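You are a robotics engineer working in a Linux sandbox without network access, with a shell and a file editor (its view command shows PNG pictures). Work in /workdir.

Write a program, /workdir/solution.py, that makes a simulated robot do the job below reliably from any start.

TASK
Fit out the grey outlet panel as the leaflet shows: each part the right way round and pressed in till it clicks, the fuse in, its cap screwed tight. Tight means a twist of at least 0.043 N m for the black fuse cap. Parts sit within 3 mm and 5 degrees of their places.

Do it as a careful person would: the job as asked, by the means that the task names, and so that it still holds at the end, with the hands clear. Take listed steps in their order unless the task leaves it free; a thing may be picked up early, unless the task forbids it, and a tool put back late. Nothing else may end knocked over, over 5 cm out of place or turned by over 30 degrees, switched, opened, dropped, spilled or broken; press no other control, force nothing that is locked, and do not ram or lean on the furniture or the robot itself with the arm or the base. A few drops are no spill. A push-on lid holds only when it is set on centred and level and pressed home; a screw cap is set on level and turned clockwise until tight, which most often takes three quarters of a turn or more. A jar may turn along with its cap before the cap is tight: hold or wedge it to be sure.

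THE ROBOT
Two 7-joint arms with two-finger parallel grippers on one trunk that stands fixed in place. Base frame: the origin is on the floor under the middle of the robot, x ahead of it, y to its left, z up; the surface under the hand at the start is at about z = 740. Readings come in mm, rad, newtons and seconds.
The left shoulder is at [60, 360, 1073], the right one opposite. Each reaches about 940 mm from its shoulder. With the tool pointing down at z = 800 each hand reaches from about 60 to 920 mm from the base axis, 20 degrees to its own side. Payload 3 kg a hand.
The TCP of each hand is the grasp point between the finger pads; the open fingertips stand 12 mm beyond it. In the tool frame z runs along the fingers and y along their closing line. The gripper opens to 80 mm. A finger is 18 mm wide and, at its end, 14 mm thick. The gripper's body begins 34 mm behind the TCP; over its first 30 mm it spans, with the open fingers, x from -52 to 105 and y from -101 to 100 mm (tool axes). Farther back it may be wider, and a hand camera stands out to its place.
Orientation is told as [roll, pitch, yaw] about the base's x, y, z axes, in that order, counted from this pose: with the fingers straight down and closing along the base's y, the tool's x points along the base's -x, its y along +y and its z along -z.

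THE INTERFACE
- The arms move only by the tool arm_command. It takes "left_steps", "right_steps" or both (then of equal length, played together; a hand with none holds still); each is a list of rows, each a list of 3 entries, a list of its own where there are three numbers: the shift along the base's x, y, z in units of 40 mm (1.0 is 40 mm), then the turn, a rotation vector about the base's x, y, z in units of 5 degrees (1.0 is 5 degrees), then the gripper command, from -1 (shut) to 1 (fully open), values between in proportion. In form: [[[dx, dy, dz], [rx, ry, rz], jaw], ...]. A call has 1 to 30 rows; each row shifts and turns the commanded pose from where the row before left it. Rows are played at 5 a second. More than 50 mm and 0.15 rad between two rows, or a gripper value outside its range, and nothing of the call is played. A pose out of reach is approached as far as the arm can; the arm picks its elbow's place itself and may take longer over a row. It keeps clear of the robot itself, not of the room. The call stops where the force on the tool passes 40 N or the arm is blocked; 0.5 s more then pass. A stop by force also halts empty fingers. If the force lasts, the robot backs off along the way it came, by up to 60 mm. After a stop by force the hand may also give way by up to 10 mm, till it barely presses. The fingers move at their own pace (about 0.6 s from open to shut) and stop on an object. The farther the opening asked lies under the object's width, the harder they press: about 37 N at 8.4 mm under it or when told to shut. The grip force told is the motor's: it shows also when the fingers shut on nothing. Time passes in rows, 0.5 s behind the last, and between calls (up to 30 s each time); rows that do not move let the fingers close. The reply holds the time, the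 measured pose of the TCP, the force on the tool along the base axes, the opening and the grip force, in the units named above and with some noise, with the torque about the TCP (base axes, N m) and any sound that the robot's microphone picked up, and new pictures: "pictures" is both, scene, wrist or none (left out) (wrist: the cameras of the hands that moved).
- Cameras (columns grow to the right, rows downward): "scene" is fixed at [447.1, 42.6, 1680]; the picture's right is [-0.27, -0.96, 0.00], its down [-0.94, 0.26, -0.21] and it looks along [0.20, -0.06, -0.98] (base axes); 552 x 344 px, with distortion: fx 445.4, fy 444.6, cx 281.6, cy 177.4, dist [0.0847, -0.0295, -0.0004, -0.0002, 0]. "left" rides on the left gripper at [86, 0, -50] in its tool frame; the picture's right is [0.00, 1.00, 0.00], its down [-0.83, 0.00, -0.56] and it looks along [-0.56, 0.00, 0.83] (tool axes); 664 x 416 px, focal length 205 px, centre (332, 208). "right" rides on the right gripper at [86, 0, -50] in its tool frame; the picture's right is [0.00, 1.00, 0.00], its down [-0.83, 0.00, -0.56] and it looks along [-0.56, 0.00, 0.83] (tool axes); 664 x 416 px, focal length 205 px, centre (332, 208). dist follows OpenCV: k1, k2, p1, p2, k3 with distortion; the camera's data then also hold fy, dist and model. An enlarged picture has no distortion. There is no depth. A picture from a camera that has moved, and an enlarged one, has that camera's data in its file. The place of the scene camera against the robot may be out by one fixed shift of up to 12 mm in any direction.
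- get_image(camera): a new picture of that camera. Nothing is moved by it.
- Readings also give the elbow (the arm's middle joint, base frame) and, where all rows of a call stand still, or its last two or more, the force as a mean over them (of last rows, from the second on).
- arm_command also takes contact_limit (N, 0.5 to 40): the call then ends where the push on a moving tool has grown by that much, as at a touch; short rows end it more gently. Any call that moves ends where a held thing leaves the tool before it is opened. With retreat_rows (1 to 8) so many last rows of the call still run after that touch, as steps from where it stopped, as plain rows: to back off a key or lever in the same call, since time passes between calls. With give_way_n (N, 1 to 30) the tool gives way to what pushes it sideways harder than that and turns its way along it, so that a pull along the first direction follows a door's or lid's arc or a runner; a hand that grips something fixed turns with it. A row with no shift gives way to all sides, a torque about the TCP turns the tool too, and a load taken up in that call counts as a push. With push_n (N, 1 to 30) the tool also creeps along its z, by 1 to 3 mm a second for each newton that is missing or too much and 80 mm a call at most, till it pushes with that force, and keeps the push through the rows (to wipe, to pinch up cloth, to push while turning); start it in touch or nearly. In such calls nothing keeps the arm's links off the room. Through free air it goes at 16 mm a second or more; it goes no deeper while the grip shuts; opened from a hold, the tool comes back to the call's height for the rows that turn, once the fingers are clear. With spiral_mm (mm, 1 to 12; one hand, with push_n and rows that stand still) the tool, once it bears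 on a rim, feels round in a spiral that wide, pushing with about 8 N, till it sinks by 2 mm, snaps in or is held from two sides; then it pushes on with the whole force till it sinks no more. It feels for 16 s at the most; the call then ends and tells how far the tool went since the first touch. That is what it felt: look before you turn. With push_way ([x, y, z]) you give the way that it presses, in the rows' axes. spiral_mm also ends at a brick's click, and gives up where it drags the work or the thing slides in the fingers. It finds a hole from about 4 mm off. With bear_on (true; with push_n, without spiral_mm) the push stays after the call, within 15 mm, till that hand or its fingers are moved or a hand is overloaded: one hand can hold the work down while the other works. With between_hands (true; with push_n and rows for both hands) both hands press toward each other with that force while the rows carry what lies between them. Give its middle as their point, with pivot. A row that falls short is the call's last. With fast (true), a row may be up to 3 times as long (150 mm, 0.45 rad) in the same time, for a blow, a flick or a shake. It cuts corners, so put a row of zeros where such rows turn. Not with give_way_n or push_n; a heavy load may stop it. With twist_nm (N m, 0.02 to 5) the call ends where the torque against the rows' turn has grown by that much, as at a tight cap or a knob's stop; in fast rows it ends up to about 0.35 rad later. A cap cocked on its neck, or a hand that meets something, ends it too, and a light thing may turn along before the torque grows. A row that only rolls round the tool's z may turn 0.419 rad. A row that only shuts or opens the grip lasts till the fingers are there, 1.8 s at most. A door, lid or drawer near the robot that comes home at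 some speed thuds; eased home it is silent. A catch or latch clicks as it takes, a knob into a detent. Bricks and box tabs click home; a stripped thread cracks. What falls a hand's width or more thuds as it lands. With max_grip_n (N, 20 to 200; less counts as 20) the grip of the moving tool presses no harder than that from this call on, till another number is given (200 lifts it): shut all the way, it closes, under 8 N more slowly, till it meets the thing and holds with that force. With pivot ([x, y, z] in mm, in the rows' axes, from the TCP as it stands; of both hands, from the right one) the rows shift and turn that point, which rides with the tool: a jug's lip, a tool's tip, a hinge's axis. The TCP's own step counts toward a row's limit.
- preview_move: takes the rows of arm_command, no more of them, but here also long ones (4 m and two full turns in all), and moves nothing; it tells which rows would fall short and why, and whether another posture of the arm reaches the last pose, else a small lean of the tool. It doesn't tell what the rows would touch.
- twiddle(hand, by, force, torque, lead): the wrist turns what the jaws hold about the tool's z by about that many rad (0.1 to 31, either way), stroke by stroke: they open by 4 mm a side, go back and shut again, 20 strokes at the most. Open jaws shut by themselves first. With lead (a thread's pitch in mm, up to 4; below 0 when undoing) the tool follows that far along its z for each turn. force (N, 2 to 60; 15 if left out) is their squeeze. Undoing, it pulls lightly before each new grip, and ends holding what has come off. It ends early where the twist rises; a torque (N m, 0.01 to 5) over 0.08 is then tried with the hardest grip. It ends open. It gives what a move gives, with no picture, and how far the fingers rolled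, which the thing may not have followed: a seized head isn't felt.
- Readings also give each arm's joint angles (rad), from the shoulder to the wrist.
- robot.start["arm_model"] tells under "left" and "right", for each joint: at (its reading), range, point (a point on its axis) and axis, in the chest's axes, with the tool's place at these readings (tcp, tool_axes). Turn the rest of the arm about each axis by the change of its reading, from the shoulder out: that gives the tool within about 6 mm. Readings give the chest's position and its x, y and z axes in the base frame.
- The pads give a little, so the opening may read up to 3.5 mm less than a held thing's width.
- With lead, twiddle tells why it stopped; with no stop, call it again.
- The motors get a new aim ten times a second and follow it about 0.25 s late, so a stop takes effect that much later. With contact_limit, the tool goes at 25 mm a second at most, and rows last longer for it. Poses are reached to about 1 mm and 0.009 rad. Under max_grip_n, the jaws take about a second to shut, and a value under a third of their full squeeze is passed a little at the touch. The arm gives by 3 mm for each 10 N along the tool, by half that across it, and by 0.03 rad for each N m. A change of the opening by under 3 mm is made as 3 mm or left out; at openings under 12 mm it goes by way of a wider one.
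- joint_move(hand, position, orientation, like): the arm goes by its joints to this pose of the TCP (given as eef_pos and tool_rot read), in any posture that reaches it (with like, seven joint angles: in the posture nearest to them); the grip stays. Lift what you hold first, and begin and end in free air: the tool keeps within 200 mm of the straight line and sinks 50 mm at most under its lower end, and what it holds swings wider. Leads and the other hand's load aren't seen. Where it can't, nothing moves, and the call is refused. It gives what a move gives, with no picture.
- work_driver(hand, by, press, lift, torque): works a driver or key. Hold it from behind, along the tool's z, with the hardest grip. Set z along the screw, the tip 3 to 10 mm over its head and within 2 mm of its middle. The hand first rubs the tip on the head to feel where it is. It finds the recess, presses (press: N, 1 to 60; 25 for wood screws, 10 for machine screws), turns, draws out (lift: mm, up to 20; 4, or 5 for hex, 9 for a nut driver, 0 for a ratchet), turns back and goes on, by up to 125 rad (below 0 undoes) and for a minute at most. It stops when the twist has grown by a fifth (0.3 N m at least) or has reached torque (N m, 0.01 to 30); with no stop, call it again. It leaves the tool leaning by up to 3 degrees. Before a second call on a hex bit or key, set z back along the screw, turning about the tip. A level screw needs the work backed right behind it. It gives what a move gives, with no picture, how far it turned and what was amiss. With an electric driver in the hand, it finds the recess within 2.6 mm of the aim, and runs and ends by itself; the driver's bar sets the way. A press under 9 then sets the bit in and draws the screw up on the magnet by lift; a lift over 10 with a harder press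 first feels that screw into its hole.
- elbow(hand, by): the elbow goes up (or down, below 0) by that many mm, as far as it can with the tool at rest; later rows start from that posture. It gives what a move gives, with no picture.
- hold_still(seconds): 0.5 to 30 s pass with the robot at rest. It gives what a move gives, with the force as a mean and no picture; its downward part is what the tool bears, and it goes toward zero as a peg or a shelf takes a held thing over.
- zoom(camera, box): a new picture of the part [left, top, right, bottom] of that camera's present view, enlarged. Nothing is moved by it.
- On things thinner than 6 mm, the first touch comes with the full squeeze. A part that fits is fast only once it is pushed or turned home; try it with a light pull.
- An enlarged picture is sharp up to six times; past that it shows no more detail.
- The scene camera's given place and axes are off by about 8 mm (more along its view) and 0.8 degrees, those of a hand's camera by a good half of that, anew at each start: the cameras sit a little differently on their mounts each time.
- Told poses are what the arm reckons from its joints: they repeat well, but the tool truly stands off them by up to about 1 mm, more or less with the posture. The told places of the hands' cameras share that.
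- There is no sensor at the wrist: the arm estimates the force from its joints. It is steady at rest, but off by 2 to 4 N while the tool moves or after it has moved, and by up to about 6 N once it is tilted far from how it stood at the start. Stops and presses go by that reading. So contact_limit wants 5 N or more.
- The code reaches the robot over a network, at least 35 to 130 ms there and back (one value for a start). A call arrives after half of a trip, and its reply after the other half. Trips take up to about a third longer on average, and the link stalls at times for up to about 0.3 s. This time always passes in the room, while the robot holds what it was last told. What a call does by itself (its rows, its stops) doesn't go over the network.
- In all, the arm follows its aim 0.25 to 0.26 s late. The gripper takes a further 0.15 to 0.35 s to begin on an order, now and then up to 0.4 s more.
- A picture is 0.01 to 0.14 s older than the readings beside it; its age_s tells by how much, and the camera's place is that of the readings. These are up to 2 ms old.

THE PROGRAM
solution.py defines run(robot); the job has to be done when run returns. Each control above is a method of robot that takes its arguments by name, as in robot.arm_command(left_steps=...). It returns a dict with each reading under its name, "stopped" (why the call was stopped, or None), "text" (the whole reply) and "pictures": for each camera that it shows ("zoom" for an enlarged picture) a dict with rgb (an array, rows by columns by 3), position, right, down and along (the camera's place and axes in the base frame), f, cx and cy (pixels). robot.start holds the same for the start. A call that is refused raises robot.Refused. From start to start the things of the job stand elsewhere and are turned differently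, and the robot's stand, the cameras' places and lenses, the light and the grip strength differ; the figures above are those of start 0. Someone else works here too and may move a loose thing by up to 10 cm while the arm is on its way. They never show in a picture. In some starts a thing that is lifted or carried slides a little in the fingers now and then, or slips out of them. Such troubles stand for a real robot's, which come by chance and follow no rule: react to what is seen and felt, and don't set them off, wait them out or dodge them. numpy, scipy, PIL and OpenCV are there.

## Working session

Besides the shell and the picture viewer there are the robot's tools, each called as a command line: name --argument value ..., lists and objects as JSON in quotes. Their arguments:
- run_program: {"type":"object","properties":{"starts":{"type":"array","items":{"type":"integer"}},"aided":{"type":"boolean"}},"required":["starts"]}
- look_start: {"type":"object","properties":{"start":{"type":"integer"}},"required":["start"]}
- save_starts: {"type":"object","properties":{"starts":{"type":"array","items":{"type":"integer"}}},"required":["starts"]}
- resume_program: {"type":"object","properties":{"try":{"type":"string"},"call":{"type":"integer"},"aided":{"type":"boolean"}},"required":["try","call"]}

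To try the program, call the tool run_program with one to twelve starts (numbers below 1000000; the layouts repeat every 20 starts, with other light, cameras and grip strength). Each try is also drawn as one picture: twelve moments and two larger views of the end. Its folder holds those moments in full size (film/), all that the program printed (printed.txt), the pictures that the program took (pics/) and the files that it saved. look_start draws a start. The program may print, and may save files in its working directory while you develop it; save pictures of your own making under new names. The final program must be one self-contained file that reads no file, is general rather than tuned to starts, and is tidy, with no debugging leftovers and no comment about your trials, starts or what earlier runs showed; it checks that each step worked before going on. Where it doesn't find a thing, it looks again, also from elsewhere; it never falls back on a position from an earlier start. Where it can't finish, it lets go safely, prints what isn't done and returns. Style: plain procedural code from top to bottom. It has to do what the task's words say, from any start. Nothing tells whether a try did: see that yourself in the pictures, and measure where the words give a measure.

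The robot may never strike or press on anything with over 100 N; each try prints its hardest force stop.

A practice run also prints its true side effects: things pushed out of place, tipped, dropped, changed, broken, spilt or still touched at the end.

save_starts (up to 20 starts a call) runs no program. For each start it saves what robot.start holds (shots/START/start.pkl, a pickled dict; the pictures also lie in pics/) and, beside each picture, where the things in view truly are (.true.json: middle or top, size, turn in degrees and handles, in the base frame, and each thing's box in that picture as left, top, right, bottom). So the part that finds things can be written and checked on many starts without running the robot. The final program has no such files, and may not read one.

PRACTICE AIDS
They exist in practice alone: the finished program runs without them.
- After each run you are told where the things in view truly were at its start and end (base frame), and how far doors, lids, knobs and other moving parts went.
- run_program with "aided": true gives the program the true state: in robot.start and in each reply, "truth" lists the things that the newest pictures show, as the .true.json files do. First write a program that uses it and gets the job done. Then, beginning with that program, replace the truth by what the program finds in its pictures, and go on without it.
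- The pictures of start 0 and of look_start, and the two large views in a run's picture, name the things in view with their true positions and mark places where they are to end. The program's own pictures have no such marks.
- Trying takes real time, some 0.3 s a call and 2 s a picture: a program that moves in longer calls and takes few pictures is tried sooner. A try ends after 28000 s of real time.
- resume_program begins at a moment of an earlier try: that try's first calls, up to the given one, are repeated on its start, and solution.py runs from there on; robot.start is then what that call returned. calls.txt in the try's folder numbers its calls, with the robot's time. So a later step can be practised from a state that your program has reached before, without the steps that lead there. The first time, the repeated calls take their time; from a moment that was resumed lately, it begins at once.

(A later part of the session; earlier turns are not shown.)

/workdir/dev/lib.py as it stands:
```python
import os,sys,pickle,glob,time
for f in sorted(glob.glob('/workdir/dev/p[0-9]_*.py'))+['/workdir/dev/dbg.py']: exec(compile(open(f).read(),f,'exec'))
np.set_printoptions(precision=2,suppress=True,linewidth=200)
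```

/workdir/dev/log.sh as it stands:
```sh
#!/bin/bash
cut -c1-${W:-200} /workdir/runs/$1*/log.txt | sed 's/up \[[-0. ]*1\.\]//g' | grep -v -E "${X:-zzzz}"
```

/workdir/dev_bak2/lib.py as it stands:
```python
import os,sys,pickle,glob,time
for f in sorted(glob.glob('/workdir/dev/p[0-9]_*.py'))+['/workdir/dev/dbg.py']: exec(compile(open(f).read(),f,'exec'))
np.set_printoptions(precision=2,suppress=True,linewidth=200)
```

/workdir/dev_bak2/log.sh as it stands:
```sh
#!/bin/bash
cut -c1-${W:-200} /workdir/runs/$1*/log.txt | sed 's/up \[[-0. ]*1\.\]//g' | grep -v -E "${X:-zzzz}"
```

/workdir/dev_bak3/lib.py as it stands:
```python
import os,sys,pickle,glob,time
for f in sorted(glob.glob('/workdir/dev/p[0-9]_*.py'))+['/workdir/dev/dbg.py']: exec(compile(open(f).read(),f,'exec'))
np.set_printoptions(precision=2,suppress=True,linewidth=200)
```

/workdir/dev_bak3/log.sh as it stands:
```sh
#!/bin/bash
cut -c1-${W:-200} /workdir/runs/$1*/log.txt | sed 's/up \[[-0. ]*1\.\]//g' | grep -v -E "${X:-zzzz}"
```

```bash
cd /workdir; W=200 X=unwound dev/log.sh 037_start37 | head -22;  W=200 X=unwound dev/log.sh 037_start37 | grep -A14 "no longer" | head -30; W=200 X=unwound dev/log.sh 036_start29 | head -16; cat > /tmp/t.py <<'EOF'
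exec(open('/workdir/dev/lib.py').read())
ims=[cv2.imread('/workdir/runs/037_start34/v%03d.png'%n) for n in (3,4,50)]+[cv2.imread('/workdir/runs/037_start37/v%03d.png'%n) for n in (22,23,24)]
cv2.imwrite('/workdir/view/m.png',np.vstack([np.hstack([cv2.resize(i,(560,350)) for i in ims[k:k+3]]) for k in (0,3)]))
EOF
python3 /tmp/t.py
```

```text
[  17  25.9 v5] panel (630.4 27.4 776.0 yaw -0.5 )
[  43  46.9 v12] cal left [ 1.09  1.67 -1.25] [ 0.35  0.47 -0.35] panel (630.1 30.0 776.4 yaw 0.0 )
[  70  77.7 v19] cal right [-1.5  -0.55 -0.33] [ 0.05 -0.02 -0.41] panel (630.4 29.9 776.2 yaw -0.1 )
[  73  77.7 v19] leaflet [[820.0, -175.0, 740.0], [1012.0, -195.0, 1005.0], [1012.0, -195.0, 740.0], [864.0, 243.0, 740.0], [1056.0, 223.0, 1005.0], [1056.0, 223.0, 740.0]]
[  89  91.5 v20] identify [768. 151. 740.] 7 9 0.90 mains outlet (761.8 149.9 760.3 yaw 15.5 )
[ 103  96.1 v21] identify [544. 146. 740.] 7 9 0.90 mains outlet (542.9 145.7 760.4 yaw 104.0 up [-0.01  0.    1.  ])
[ 109 100.1 v22] identify [545. 128. 740.] 6 9 0.44 fuse socket (532.5 137.1 749.6 yaw 145.2 up [-0.99 -0.13  0.11])
[ 142 100.1 v22] identify [545. 128. 740.] 29 13 0.94 USB module (535.2 142.2 759.0 yaw 14.0 )
[ 155 110.8 v23] identify [546.  95. 740.] 5 9 0.42 rocker (544.2 91.7 759.6 yaw 82.2 )
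[ 196 110.8 v23] identify [546.  95. 740.] 29 20 0.88 USB module (543.1 90.0 760.5 yaw -97.6 )
[ 204 126.7 v24] identify [548. 110. 740.] 5 9 0.23 fuse cap (543.3 99.6 740.3 yaw 0.0 )
[ 211 126.7 v24] identify [548. 110. 740.] 29 9 0.67 fuse (534.6 100.0 743.4 yaw -92.7 up [ 1.   -0.05  0.  ])
[ 218 136.5 v25] identify [774.  80. 740.] 4 9 0.94 fuse socket (775.9 72.9 748.7 yaw -96.6 up [ 0.58 -0.81  0.11])
[ 227 145.8 v26] identify [ 617. -113.  740.] 11 9 0.82 fuse cap (618.6 -112.3 739.7 yaw -2.3 )
[ 238 151.8 v27] identify [ 676. -191.  740.] 8 9 0.99 fuse block (675.6 -190.2 740.6 yaw -0.2 )
[ 239 151.8 v27] fuse 0.93 (675.1 -212.1 744.6 yaw -0.1 up [ 0.01 -0.01  1.  ])
[ 247 157.7 v28] identify [ 554. -317.  740.] 7 9 0.75 rocker (555.5 -313.5 759.8 yaw -130.8 )
[ 247 157.7 v28] STEP 0 mains outlet call 64
[ 252 166.5 v29] grasp mains outlet right fit (542.9 145.7 770.9 yaw 104.0 ) open 61 gap 8.3 reach 59
[ 255 171.6 v30] again 0.98 (542.7 146.1 760.0 yaw 103.8 ) was (542.9 145.7 760.4 yaw 104.0 up [-0.01  0.    1.  ])
[ 259 178.7 v30] closed (542.9 146.8 770.3 yaw 103.9 ) open 44.9 F [ 1.8 -1.5  1.1] grip (-0.6 -0.0 -10.2 yaw -0.0 )
[ 261 180.3 v31] grip 1.00 (-1.5 0.1 -10.9 yaw 0.1 )
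[ 329 259.2 v44] TROUBLE in look_again the USB module is no longer where it was seen ['(535.3 142.1 824.2 yaw -76.0 ) open 42.9 F [ 3.1 -0.7 -0.4]', '(379.9 -419.6 1030.2 yaw -0.2 up [
[ 329 259.2 v44] PRINT The USB module: the USB module is no longer where it was seen
[ 337 271.4 v45] panel 0.99 left (630.4 29.9 776.4 yaw -0.0 )
[ 339 271.4 v46] height USB module None 0.14
[ 350 289.4 v50] leaflet [[820.0, -175.0, 740.0], [1012.0, -195.0, 1005.0], [1012.0, -195.0, 740.0], [864.0, 243.0, 740.0], [1056.0, 223.0, 1005.0], [1056.0, 223.0, 740.0]]
[ 360 298.7 v51] identify [546.  82. 740.] 6 9 0.87 USB module (542.9 90.1 760.5 yaw -97.6 )
[ 360 298.7 v51] grasp USB module right fit (542.9 90.1 770.0 yaw -7.6 ) open 43 gap 11.8 reach 59
[ 365 308.9 v52] again 0.99 (542.5 90.2 760.3 yaw -97.6 ) was (542.9 90.1 760.5 yaw -97.6 )
[ 369 315.9 v52] closed (541.9 90.0 769.5 yaw -7.8 ) open 27.1 F [0.2 0.4 0.5] grip (0.2 -0.0 -9.1 yaw -90.0 up [ 0.01 -0.    1.  ])
[ 371 317.5 v53] grip 0.96 (0.8 0.1 -9.9 yaw -90.0 up [-0.01  0.01  1.  ])
[ 376 321.8 v54] grip 0.90 (0.7 0.1 -9.9 yaw -90.0 up [-0.01  0.01  1.  ])
[ 377 321.8 v55] panel 0.89 right (630.0 30.3 776.1 yaw -0.0 )
[ 384 329.3 v55] inserted (629.9 81.4 790.6 yaw 89.9 up [0.   0.01 1.  ]) open 27.1 F [ 1.6 -0.2  0.2] part-seat [-0.21 -0.32  4.8 ]
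[ 388 336.3 v55]    reply stopped in row 4 (right hand): the force on the tool changed by as much as was asked; the commanded pose now l []
[ 388 336.3 v55] creep left 1.8 off [0.4  0.31 1.76] (630.4 82.6 793.7 yaw 90.0 ) open 0.0 F [-0.7 -0.4  1.6]
[ 391 338.5 v55] push {'push_n': 14} (630.7 82.9 793.5 yaw 90.0 up [-0.01 -0.    1.  ]) open 0.0 F [-3.9 -2.9 14.3]
[  16  20.5 v5] panel (628.8 -19.4 776.0 yaw 0.0 )
[  36  47.3 v12] cal left [-4.18 -2.45  5.13] [-0.39  0.23 -0.3 ] panel (629.9 -19.8 777.0 yaw 0.0 )
[  66  78.4 v19] cal right [-2.53 -0.4   1.73] [-0.19  0.17  0.14] panel (630.3 -21.2 776.0 yaw -0.1 )
[  69  78.4 v19] leaflet [[833.0, -337.0, 740.0], [1023.0, -307.0, 1005.0], [1023.0, -307.0, 740.0], [767.0, 77.0, 740.0], [958.0, 108.0, 1005.0], [958.0, 108.0, 740.0]]
[  86  92.0 v20] identify [712. 249. 740.] 7 9 0.93 mains outlet (707.9 247.1 761.2 yaw 44.1 )
[  94  98.2 v21] identify [820. 186. 740.] 7 9 0.88 mains outlet (813.7 187.2 760.8 yaw 166.1 up [ 0.   -0.01  1.  ])
[ 102 103.9 v22] identify [631.  80. 740.] 6 9 0.12 rocker (640.1 73.9 759.0 yaw 0.0 )
[ 150 103.9 v22] identify [631.  80. 740.] 29 27 0.77 fuse block (620.8 57.4 740.2 yaw 90.2 )
[ 151 103.9 v22] fuse 0.33 (642.8 56.7 744.3 yaw 90.0 up [-0.08  0.1   0.99])
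[ 161 124.2 v23] identify [541.  35. 740.] 5 9 0.79 rocker (539.7 36.5 759.8 yaw -57.4 up [-0.    0.01  1.  ])
[ 168 133.3 v24] identify [730. -97. 740.] 4 9 0.87 USB module (726.5 -96.4 759.6 yaw 72.6 )
[ 172 137.1 v25] identify [ 547. -204.  740.] 9 9 0.83 fuse cap (547.1 -202.8 740.1 yaw -1.0 )
[ 176 141.0 v26] identify [ 684. -235.  740.] 6 9 0.08 fuse (675.8 -220.0 742.9 yaw -116.9 up [ 0.9  -0.45 -0.  ])
[ 202 141.0 v26] identify [ 684. -235.  740.] 29 27 0.99 fuse block (675.3 -241.1 739.8 yaw -0.1 up [-0.01 -0.    1.  ])
[ 203 141.0 v26] fuse 0.91 (674.5 -262.7 743.7 yaw -0.1 up [ 0.02 -0.01  1.  ])
[ 214 163.2 v27] identify [ 719. -196.  740.] 3 9 0.95 fuse socket (712.2 -191.7 749.4 yaw 111.0 up [-0.89  0.45  0.11])
```

View /workdir/view/m.png

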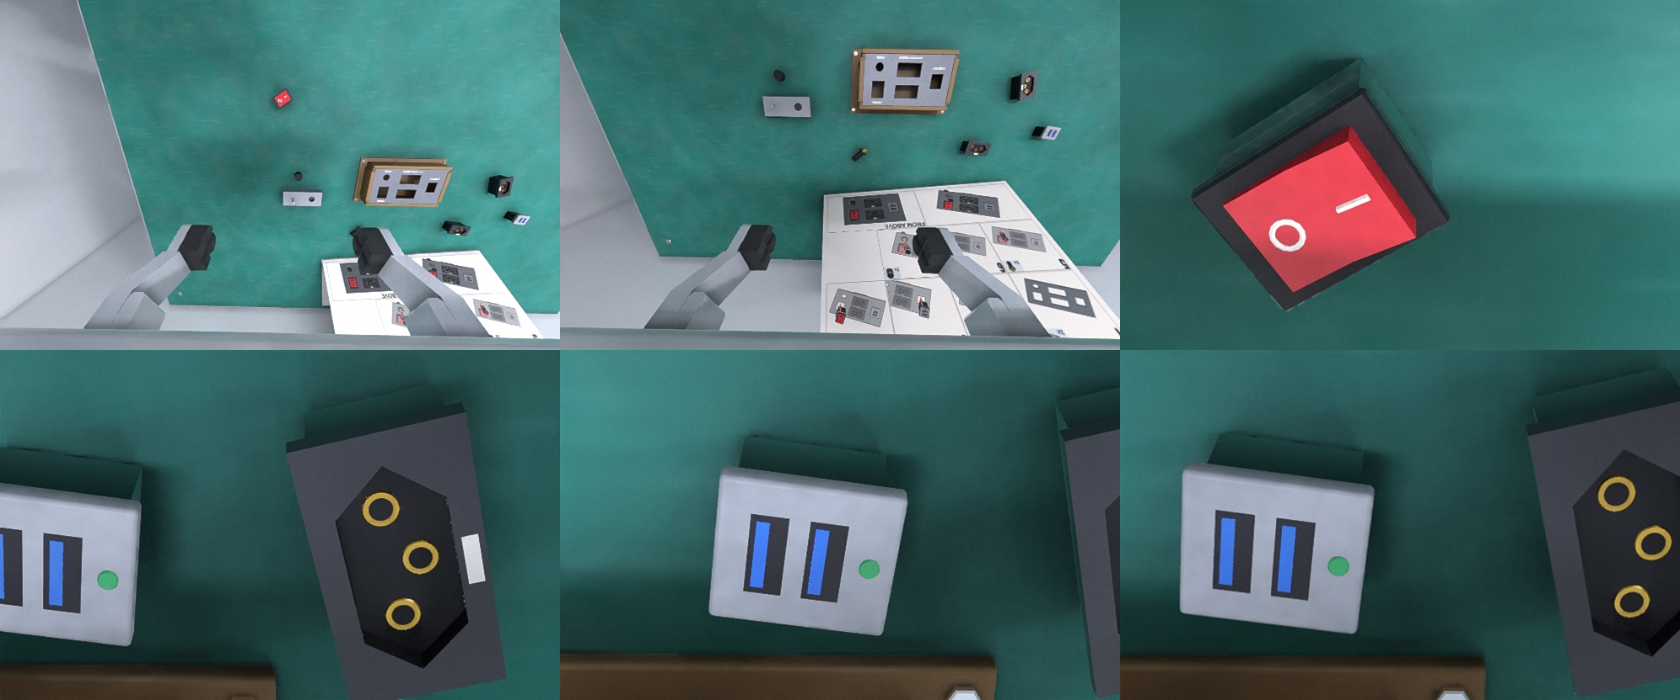

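```bash
cd /workdir && cp -r dev dev_bak4 && cat dev/p6_fit_parts.py && cat dev/p4_find.py
```

```text
# ---------------------------------------------------------------- fitting parts

# How far above its seat a part begins to enter, and where it is let go.
ENTRY = {MAINS: 19.2, USB: 20.0, ROCKER: 20.0, SOCKET: 26.0, FUSE: 26.0, CAP: 7.0}
LEAVE = {MAINS: 4.0, USB: 4.5, ROCKER: 5.0, SOCKET: 4.0, FUSE: 8.0, CAP: 3.0}
# The height of the face that is pressed, and the opening for it: the rocker is pressed on its bezel.
PRESS = {MAINS: (4.5, 14.0), USB: (4.0, 0.0), ROCKER: (3.0, 26.0), SOCKET: (10.0, 0.0)}


def fit_panel(job, hand, blockers=()):
    """The panel's pose as this hand sees it from where it is."""
    model = panel_model(len(job.fitted))
    view = close_view(job, hand, apply(job.panel, model["points"][::10]), 5)
    poses = [job.panel @ shift(z=z) @ turn(z=yaw) for z in (-2, -1, 0, 1, 2) for yaw in (-0.6, 0, 0.6)]
    pose, support = best_fit(model, view, poses, grid(4, 0.33), 0.3, (2, 2, 1.5, 0.4, 0.4, 1), blockers)
    if support < 0.4:
        raise Trouble("the panel is not seen in its place")
    return pose


def seat_on(panel, seat):
    """A seat in the base frame, taken as level."""
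    return shift(*(panel @ seat)[:3, 3]) @ turn(z=heading(panel[:3, 0]))


def insert(job, hand, seat):
    """Brings the held part into its opening, as far as the fingers can go with it."""
    held = job.held[hand]
    kind, entry = held["kind"], ENTRY[held["kind"]]

    def above(target, height):
        return shift(z=height) @ fitting_pose(kind, held["pose"], target)

    for _ in range(3):
        travel(job, hand, above(seat_on(job.panel, seat), entry + 22))
        check_grip(job, hand)
        in_hand = [moved(body, tool_pose(job, hand) @ held["pose"]) for body in MODELS[kind]["solids"]]
        target = seat_on(fit_panel(job, hand, in_hand), seat)
        if fitting_ease(job, hand, kind, held["pose"], target) < 0:
            break
        leave = LEAVE[kind]
        while clearance(above(target, leave), opening(job, hand) + 9, fixtures(job)) < 1 and leave < entry - 6:
            leave += 0.5
        home_in(job, hand, above(target, entry + 2.5), (0, 0, 13))
        creep(job, hand, above(target, leave), pace=2)
        wanted = above(target, entry - min(6.0, entry - leave - 1.5))[2, 3]
        if tool_pose(job, hand)[2, 3] > wanted:
            play(job, hand, still(2), push_n=5 if kind in (FUSE, CAP) else 8, spiral_mm=4, push_way=[0, 0, -1])
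        if tool_pose(job, hand)[2, 3] < wanted:
            return target
        move(job, hand, shift(z=20) @ tool_pose(job, hand), pace=8)
    raise Trouble(f"the {kind} does not go into its opening")


def look_at_seat(job, hand, kind, seat):
    """The seat as this hand sees it, and how far a part stands above it (None where none is seen there)."""
    model, tool = MODELS[kind], tool_pose(job, hand)
    target = seat_on(job.panel, seat)
    job.jaws[hand] = 50.0
    travel(job, hand, shift(*target[:2, 3], job.panel[2, 3] + 75) @ turn(z=heading(tool[:3, 1]) - 90) @ DOWN)
    target = seat_on(fit_panel(job, hand, [moved(HULLS[kind], target)]), seat)
    blockers = [moved(solid(PANEL_PLATE), target @ inverse(seat))]
    blockers += [part["solid"] for part in job.fitted if kind != CAP or part["kind"] != FUSE]
    view = close_view(job, hand, apply(target, model["corners"]), 8)
    heights = np.outer(np.arange(-2, 14, 0.25), (0, 0, 1))
    pose, support = best_fit(model, view, [target], heights, 0.5, (0.1, 0.1, 2, 1, 1, 0.5), blockers)
    if support < 0.65 or (kind != CAP and right_way_round(kind, pose, view, blockers) is not pose):
        return target, None
    return target, pose[2, 3] - target[2, 3]


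def press(job, hand, kind, target):
    """Presses a part that stands in its opening, harder and harder, till it clicks."""
    top, width = PRESS[kind]
    yaw = -90 * SIDE[hand] if kind == ROCKER else 90 * round(heading(tool_pose(job, hand)[:3, 1]) / 90 - 1)
    tool = target @ shift(z=top + TIP) @ turn(z=yaw) @ DOWN
    job.jaws[hand] = width
    move(job, hand, at_height(tool_pose(job, hand), tool[2, 3] + 25), shift(z=25) @ tool)
    creep(job, hand, shift(z=9) @ tool, pace=4)
    creep(job, hand, tool, pace=3)
    for force in (14, 20, 26, 30, 30):
        if not job.clicked:
            play(job, hand, still(8), push_n=force)
    move(job, hand, shift(z=40) @ tool_pose(job, hand), within=15, pace=15)


def screw_tight(job, hand, target):
    """Takes the cap anew, squarely on its axis, and turns it till it has stood a firm twist twice."""
    held, job.held[hand] = job.held[hand], None
    aside = apply(held["pose"], MODELS[CAP]["middle"])[1] if held else 0.0
    set_jaws(job, hand, 2 * CAP_RADIUS + 9)
    tool = target @ shift(0, -aside, LEAVE[CAP] + TIPS_AT[CAP] + TIP) @ DOWN
    home_in(job, hand, tool, (0, 0, 12))
    tight = 0
    for _ in range(6):
        stopped = note_reply(job, job.robot.twiddle(hand=hand, by=25, force=15, torque=0.078, lead=1.0))
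        job.aims[hand], job.jaws[hand] = tool_pose(job, hand), opening(job, hand) + 4
        tight = tight + 1 if stopped and "twist" in stopped else 0
        if tight == 2 or (stopped and not tight):
            break
    let_go(job, hand, rise=25)
    unroll(job, hand)
    if tight < 2:
        raise Trouble("the cap does not get tight")


def fasten(job, hand, kind, seat, target):
    """Presses or screws home a part that stands in its opening, as its kind needs, and checks that it is home."""
    if kind == CAP:
        screw_tight(job, hand, target)
    elif kind in PRESS:
        press(job, hand, kind, target)
    _, height = look_at_seat(job, hand, kind, seat)
    if height is None or abs(height) > (0.6 if kind in PRESS and not job.clicked else 1.5):
        raise Trouble(f"the {kind} is not home")


def fit_part(job, kind, seat):
    """Fetches a part and fits it."""
    hand = fetch(job, kind, seat_on(job.panel, seat))
    job.clicked = False
    target = insert(job, hand, seat)
    if kind != CAP:
        let_go(job, hand, rise=25)
    fasten(job, hand, kind, seat, target)


# ---------------------------------------------------------------- finding the things

CELL = 2.0
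CELLS = np.stack(np.meshgrid(np.arange(200, 1100, CELL), np.arange(-640, 640, CELL), indexing="ij"), axis=-1)


def mat_mask(view, shade=0.48):
    """Which pixels show the green mat, down to this share of its brightness."""
    key = ("mat", shade)
    if key not in view:
        red, green = view["smooth"][..., 0], view["smooth"][..., 1]
        tint = (green - red) / (green + red + 20)
        view[key] = ((green - red > shade * np.percentile(green - red, 92))
                     & (tint > max(0.1, 1.25 * shade * np.percentile(tint, 92))))
    return view[key]


def overviews(job, nudge=0.0):
    """Wide views of the whole mat, two from each hand."""
    views = []
    for hand in HANDS:
        park(job, other_hand(hand))
        set_jaws(job, hand, 80)
        for x, y in ((500 + nudge, 290 - nudge), (700 - nudge, 130 + 2 * nudge)):
            travel(job, hand, shift(x, y * SIDE[hand], job.table + 310) @ turn(y=15) @ DOWN, within=10)
            views.append(wide_view(job, hand))
    return views


def find_panel(job, views):
    """Seeks the panel at the brown patches of the views, the largest first."""
    patches = []
    for view in views:
        red, green, blue = np.moveaxis(view["smooth"], 2, 0)
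        brown = ((red > 1.08 * green) & (green > 1.08 * blue)).astype(np.uint8)
        count, labels = cv2.connectedComponents(cv2.morphologyEx(brown, cv2.MORPH_CLOSE, np.ones((9, 9), np.uint8)))
        for label in range(1, count):
            points = on_level(view, np.argwhere(labels == label)[:, ::-1], job.table + 20)
            middle, size, _ = cv2.minAreaRect(points[:, :2].astype(np.float32))
            if 70 < min(size) < 170 and 140 < max(size) < 260:
                patches.append((len(points), middle))
    for _, middle in sorted(patches, reverse=True):
        job.panel = shift(*middle, job.table + PANEL_HEIGHT)
        hand = HANDS[int(middle[1] < 0)]
        park(job, other_hand(hand))
        travel(job, hand, shift(z=150) @ job.panel @ DOWN, within=10)
        view = close_view(job, hand, job.panel[None, :3, 3], 95)
        poses = [job.panel @ turn(z=yaw) for yaw in range(0, 360, 3)]
        pose = search(panel_model(0), view, poses, grid(30, 2), 2.0)[0][1]
        pose, support = refine(panel_model(0), pose, [view], (3, 3, 8, 2, 2, 3), reach=3.0)
        if support > 0.6:
            job.panel = shift(*pose[:2, 3], job.panel[2, 3]) @ turn(z=heading(pose[:3, 0]))
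            return
    raise Trouble("the panel was not found")


def calibrate(job, hand):
    """Finds where a hand's camera really sits, from views of the panel's cut-outs."""
    model, side, views = panel_model(0), SIDE[hand], []
    marks = model["points"][::10]
    park(job, other_hand(hand))
    for x, y, z, yaw, pitch in ((0, 0, 70, 0, 0), (-120, 90, 120, 0, 0), (0, -90, 120, 0, 0), (-40, 0, 110, 0, 30),
                                (0, 0, 80, 90, 0), (0, -50, 130, 90, -20), (-10, 0, 120, 165, 0)):
        goal = shift(*job.panel[:3, 3] + (x, y * side, z)) @ turn(z=-yaw * side) @ turn(y=pitch) @ DOWN
        travel(job, hand, goal, within=10)
        views.append(close_view(job, hand, apply(job.panel, marks), 14))
    for reach in (18, 2):
        sightings = []
        for view in views:
            view["camera"] = view["tool"] @ job.mounts[hand]
            poses = [job.panel @ turn(z=yaw) for yaw in (-2, 0, 2)]
            pose = search(model, view, poses, grid(reach, 1), 1.5)[0][1]
            pose, support = refine(model, pose, [view], (3, 3, 8, 2, 2, 2), reach=3.0)
            if support > 0.6:
                sightings.append((view, project(view, apply(pose, marks))))
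        if len(sightings) < 5:
            raise Trouble(f"the {hand} camera does not show the panel well enough")

        def unpack(values):
            panel = shift(*values[6:9]) @ job.panel @ turn(z=values[9])
            return job.told_mounts[hand] @ shift(*values[:3]) @ turn(*values[3:6]), panel

        def misses(values):
            mount, panel = unpack(values)
            errors = [(project({**view, "camera": view["tool"] @ mount}, apply(panel, marks)) - pixels).ravel()
                      / pixels_per_mm(view, panel[:3, 3]) / np.sqrt(len(marks) / 20) for view, pixels in sightings]
            return np.concatenate([*errors, [2 * (panel[2, 3] - TABLE_Z - PANEL_HEIGHT)]])

        job.mounts[hand], job.panel = unpack(least_squares(misses, np.zeros(10), diff_step=1e-4, x_scale=1.0).x)
    job.table = job.panel[2, 3] - PANEL_HEIGHT


def map_mat(job, views):
    """For the cells of the table: their points, which show mat in some view, and which show something else."""
    points = np.dstack([CELLS, np.full(CELLS.shape[:2], job.table + 3)])
    free, covered = np.zeros(CELLS.shape[:2], bool), []
    for view in views:
        view["camera"] = view["tool"] @ job.mounts[view["hand"]]
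        pixels = project(view, points).astype(np.float32)
        mat = cv2.erode(mat_mask(view).astype(np.uint8), np.ones((3, 3), np.uint8))
        shown = cv2.remap(mat, pixels[..., 0], pixels[..., 1], cv2.INTER_NEAREST, borderValue=2)
        free |= shown == 1
        covered.append(shown == 0)
    return points, free, [cells & ~free for cells in covered]


def find_leaflet(job, free):
    """The solid of the leaflet, whose foot is a straight border of the mat with mat beside both its ends."""
    offsets = grid(250, CELL)
    best_score, best = 0.75, None
    for yaw in np.arange(-45, 45.1, 1.5):
        x, y, _ = apply(turn(z=-yaw), offsets).T
        mat = [(x > -12) & (x < 0) & (np.abs(y) < 210), (x > 0) & (x < 24) & (np.abs(np.abs(y) - 222) < 12)]
        sheet = [(x > 0) & (x < 12) & (np.abs(y) < 210), (x > 0) & (x < 24) & (np.abs(np.abs(y) - 198) < 12)]
        kernel = sum(cells / cells.sum() for cells in mat) - sum(cells / cells.sum() for cells in sheet)
        kernel = kernel.reshape(round(np.sqrt(len(offsets))), -1).astype(np.float32) / 2
        scores = cv2.filter2D(free.astype(np.float32), -1, kernel, borderType=cv2.BORDER_CONSTANT)
        if scores.max() > best_score:
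            best_score = scores.max()
            best = shift(*CELLS.reshape(-1, 2)[scores.argmax()], job.table) @ turn(z=yaw)
    return None if best is None else moved(solid(LEAFLET), best)


def look_from_above(job, points, margin, height=115.0, aside=0.0):
    """Takes a close view of these points with the hand, and from the side, that shows them best."""
    middle, bodies, options = points.mean(axis=0), obstacles(job), []
    for hand, yaw, back in itertools.product(HANDS, (0, 45, -45, 90, -90), (-10, 40, 90)):
        tool = shift(middle[0], middle[1] + aside, job.table + height) @ turn(z=yaw) @ shift(x=-back) @ DOWN
        if spare_reach(job, hand, tool) > 5 and clearance(tool, 80, bodies) > 15:
            unseen = hidden(points, (tool @ job.mounts[hand])[:3, 3], bodies).mean()
            cost = 100 * unseen + 0.2 * back + 0.1 * abs(yaw) + 0.02 * abs(middle[1] - job.shoulders[hand][1])
            options.append((cost, hand, tool))
    if not options:
        return None
    _, hand, tool = min(options, key=lambda option: option[0])
    park(job, other_hand(hand))
    job.jaws[hand] = 80.0
    travel(job, hand, tool, within=10)
    return close_view(job, hand, points, margin)


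def outline_match(model, pose, view, blockers):
    """How well the model's outline parts the mat from the rest: 1 when it does so all round."""
    shape = np.zeros(view["rgb"].shape[:2], np.uint8)
    for body in model["solids"]:
        pixels = project(view, apply(pose, body["corners"]))
        cv2.fillConvexPoly(shape, cv2.convexHull(pixels.round().astype(np.int32)), 1)
    away = cv2.distanceTransform(1 - shape, cv2.DIST_L2, 3) / pixels_per_mm(view, pose[:3, 3])
    ring = np.argwhere((away > 1) & (away < 4))[::7]
    behind = on_level(view, ring[:, ::-1], apply(pose, model["corners"])[:, 2].min())
    open_sight = ~hidden(behind, view["camera"][:3, 3], [grown(body, 1) for body in (*blockers, *view["fingers"])])
    if not len(ring) or open_sight.mean() < 0.4:
        return 0.0
    return mat_mask(view, 0.3)[tuple(ring[open_sight].T)].mean() * (1 - mat_mask(view)[shape > 0].mean())


def cap_reversed(pose, view):
    """Whether the end of the cap that faces the camera shows a bore where it should be closed, or the reverse."""
    eye = apply(inverse(pose), view["camera"][:3, 3])
    end = CAP_HEIGHT if eye[2] > CAP_HEIGHT / 2 else 0.0
    if abs(eye[2] - CAP_HEIGHT / 2) < CAP_HEIGHT / 2 + 0.25 * np.linalg.norm(eye):
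        return False
    middle, rim = (np.median(colours_at(view, project(view, apply(pose, circle(0, 0, radius, end)))).mean(axis=1))
                   for radius in (3.5, 7.0))
    return (middle < 0.7 * rim) == (end > 0)


def right_way_round(kind, pose, view, blockers):
    """The pose, or its half turn where the part's marks show that."""
    if kind not in HALF_TURNS:
        return pose
    if kind == CAP:
        return pose @ HALF_TURNS[CAP] if cap_reversed(pose, view) else pose
    (_, support), (turned, turned_support) = [
        refine(MODELS[kind], start, [view], (0.5, 0.5, 0.5, 0.5, 0.5, 0.5), reach=1.0, blockers=blockers)
        for start in (pose, pose @ HALF_TURNS[kind])]
    return turned if turned_support > support + 0.015 else pose


def identify(job, view, spot, candidates, reach):
    """The thing, among these (kind, rest pose) candidates, that fits best within reach mm of a spot."""
    blockers, results = obstacles(job), []
    for kind, rest in candidates:
        model = MODELS[kind]
        yaws = (0,) if kind in ROUND and abs(rest[2, 2]) > 0.9 else range(0, 360, 3 if kind == BLOCK else 6)
        poses = [shift(*spot) @ turn(z=yaw) @ rest for yaw in yaws]
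        for _, pose in search(model, view, poses, grid(reach, 1.5), 1.3, blockers)[:3]:
            pose, support = refine(model, pose, [view], (2, 2, 0.7, 0.3, 0.3, 4), blockers=blockers)
            results.append((support * outline_match(model, pose, view, blockers), kind, pose))
    score, kind, pose = max(results, key=lambda result: result[0], default=(0.0, *candidates[0]))
    return thing(kind, right_way_round(kind, pose, view, blockers), score)


def needed(job, kind):
    """How many loose things of this kind the steps to come need."""
    return 1 if kind == BLOCK else sum(other == kind for other, _ in SEATS[len(job.fitted):])


def missing(job, kind):
    return sum(other["kind"] == kind for other in job.loose) < needed(job, kind)


def inspect(job, points):
    """Looks at a patch of the table that is not mat, and notes what lies there."""
    view = look_from_above(job, points[::5] + (0, 0, 8), 16)
    if view is None:
        return None
    spot, reach = (*points[:, :2].mean(axis=0), job.table), np.clip(np.ptp(points, axis=0).max() / 2.5, 9, 27)
    every = [(kind, rest) for kind in MODELS for rest in RESTS[kind] if kind != BLOCK or rest[2, 2] > 0.9]
    likely = [(kind, rest) for kind, rest in every if missing(job, kind)]
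    if len(likely) > 12:
        likely = [(kind, rest) for kind, rest in likely
                  if (abs(rest[2, 2]) < 0.5 if kind == SOCKET else rest[2, 2] > 0.9)]
    found = identify(job, view, spot, likely or every, 9)
    if found["score"] < 0.7:
        found = identify(job, view, spot, every, reach)
    if found["score"] < 0.45:
        return None
    if found["kind"] == BLOCK and needed(job, FUSE):
        pose, support = fit_standing_fuse(found["pose"] @ shift(0, -22, 4), view, [found["solid"]])
        if support > 0.6:
            job.loose.append(thing(FUSE, pose, support))
    job.loose.append(found)
    return found


def fit_standing_fuse(pose, view, blockers):
    poses = [pose @ turn(x, y) for x, y, _ in grid(4, 2)]
    pose = search(MODELS[FUSE], view, poses, grid(1, 0.5), 0.4, blockers)[0][1]
    return refine(MODELS[FUSE], pose, [view], (0.5, 0.5, 0.2, 2, 2, 0.01), reach=0.8, blockers=blockers)


def still_there(known, bare):
    """Whether little of the mat that shows bare lies under a thing."""
    corners = known["solid"]["corners"]
    near = bare[np.abs(bare[:, :2] - corners[:, :2].mean(axis=0)).max(axis=1) < 60]
    near[:, 2] = corners[:, 2].mean()
    return (outside(known["solid"], near) < -1.5).sum() < 6


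def survey(job, views):
    """Brings the loose things and the leaflet's place up to date; returns the spots that stay unexplained."""
    points, free, covered = map_mat(job, views)
    job.leaflet = find_leaflet(job, free) or job.leaflet
    job.loose = [known for known in job.loose if still_there(known, points[free])]
    puzzles = []

    def explain(bodies):
        for view, cells in zip(views, covered):
            cells[cells] = ~hidden(points[cells], view["camera"][:3, 3],
                                   [grown(body, 5) for body in (*bodies, *view["fingers"])])

    def amid_mat(patch, unexplained):
        ring = cv2.dilate(patch.astype(np.uint8), np.ones((7, 7))) > unexplained
        return free[ring].mean() > 0.4 and patch[1:-1, 1:-1].sum() == patch.sum()

    explain(obstacles(job) + ([grown(job.leaflet, 8)] if job.leaflet else []))
    while True:
        unexplained = (sum(covered) >= 2).astype(np.uint8)
        count, labels, stats, centres = cv2.connectedComponentsWithStats(unexplained)
        patches = [label for label in range(1, count) if stats[label, cv2.CC_STAT_AREA] * CELL ** 2 > 100
                   and stats[label, 2:4].max() * CELL < 180 and amid_mat(labels == label, unexplained)]
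        if not patches:
            return puzzles
        patch = labels == max(patches, key=lambda label: centres[label][0])
        found = inspect(job, points[patch])
        if found:
            explain([found["solid"]])
        else:
            puzzles.append(points[patch].mean(axis=0))
        if not found or (sum(covered) >= 2)[patch].mean() > 0.8:
            for cells in covered:
                cells[patch] = False


def stands(job):
    """The solids that a part may fall onto."""
    return [moved(solid(JIG[0]), job.panel)] + [other["solid"] for other in job.loose if other["kind"] == BLOCK]


def changed_spots(job, before):
    """Where the fixed camera shows a change on or beside the panel and the fuse block, the largest first."""
    after = scene_view(job, before["points"])
    seen, _ = best_fit(panel_model(len(job.fitted)), before, [job.panel], grid(36, 1.5), 1.5, (3, 3, 0.1, 0.1, 0.1, 1))
    old, new, slack = before["smooth"], after["smooth"], np.ones((5, 5), np.uint8)
    change = np.maximum(new - cv2.dilate(old, slack), cv2.erode(old, slack) - new).max(axis=2) / (old.mean(axis=2) + 60)
    mask = ((change > 0.12) & ~mat_mask(after)).astype(np.uint8)
    mask = cv2.morphologyEx(mask, cv2.MORPH_CLOSE, np.ones((9, 9), np.uint8))
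    count, _, stats, centres = cv2.connectedComponentsWithStats(mask)
    spots = []
    for label in sorted(range(1, count), key=lambda label: -stats[label, cv2.CC_STAT_AREA]):
        for body in stands(job):
            top = body["corners"][:, 2].max()
            spot = on_level(after, centres[label], top + 8) + job.panel[:3, 3] - seen[:3, 3]
            gap = outside(body, spot[None] - (0, 0, 9))[0]
            if stats[label, cv2.CC_STAT_AREA] > 35 and gap < 25:
                spots.append(np.array([*spot[:2], top if gap < 0 else job.table + 8]))
    return spots


def locate(job, kind, spot):
    """Seeks a part that may lie any way up near a spot, in two views of it; notes it if it is there."""
    model, middle = MODELS[kind], spot + (0, 0, 10)
    views = [look_from_above(job, middle[None], 45, 200, aside) for aside in (45, -45)]
    if None in views:
        return
    spins = Rotation.random(600 if kind in ROUND else 4000, random_state=0).as_rotvec(degrees=True)
    poses = [shift(*middle) @ turn(*spin) @ shift(*-model["middle"]) for spin in spins]
    fits = []
    for _, pose in search(model, views[0], poses, grid(15, 1.5), 1.5)[:50]:
        pose, _ = refine(model, pose, views[:1], (3, 3, 3, 8, 8, 8), reach=3.0)
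        ray = apply(pose, model["middle"]) - views[0]["camera"][:3, 3]
        for _, start in search(model, views[1], [pose], np.outer(np.arange(-0.15, 0.15, 0.004), ray), 0.8):
            fits.append(refine(model, start, views, (2, 2, 3, 4, 4, 4)))
    pose, support = max(fits, key=lambda fit: fit[1], default=(None, 0.0))
    if support > 0.65:
        job.loose.append(thing(kind, right_way_round(kind, pose, views[0], ()), support))
```

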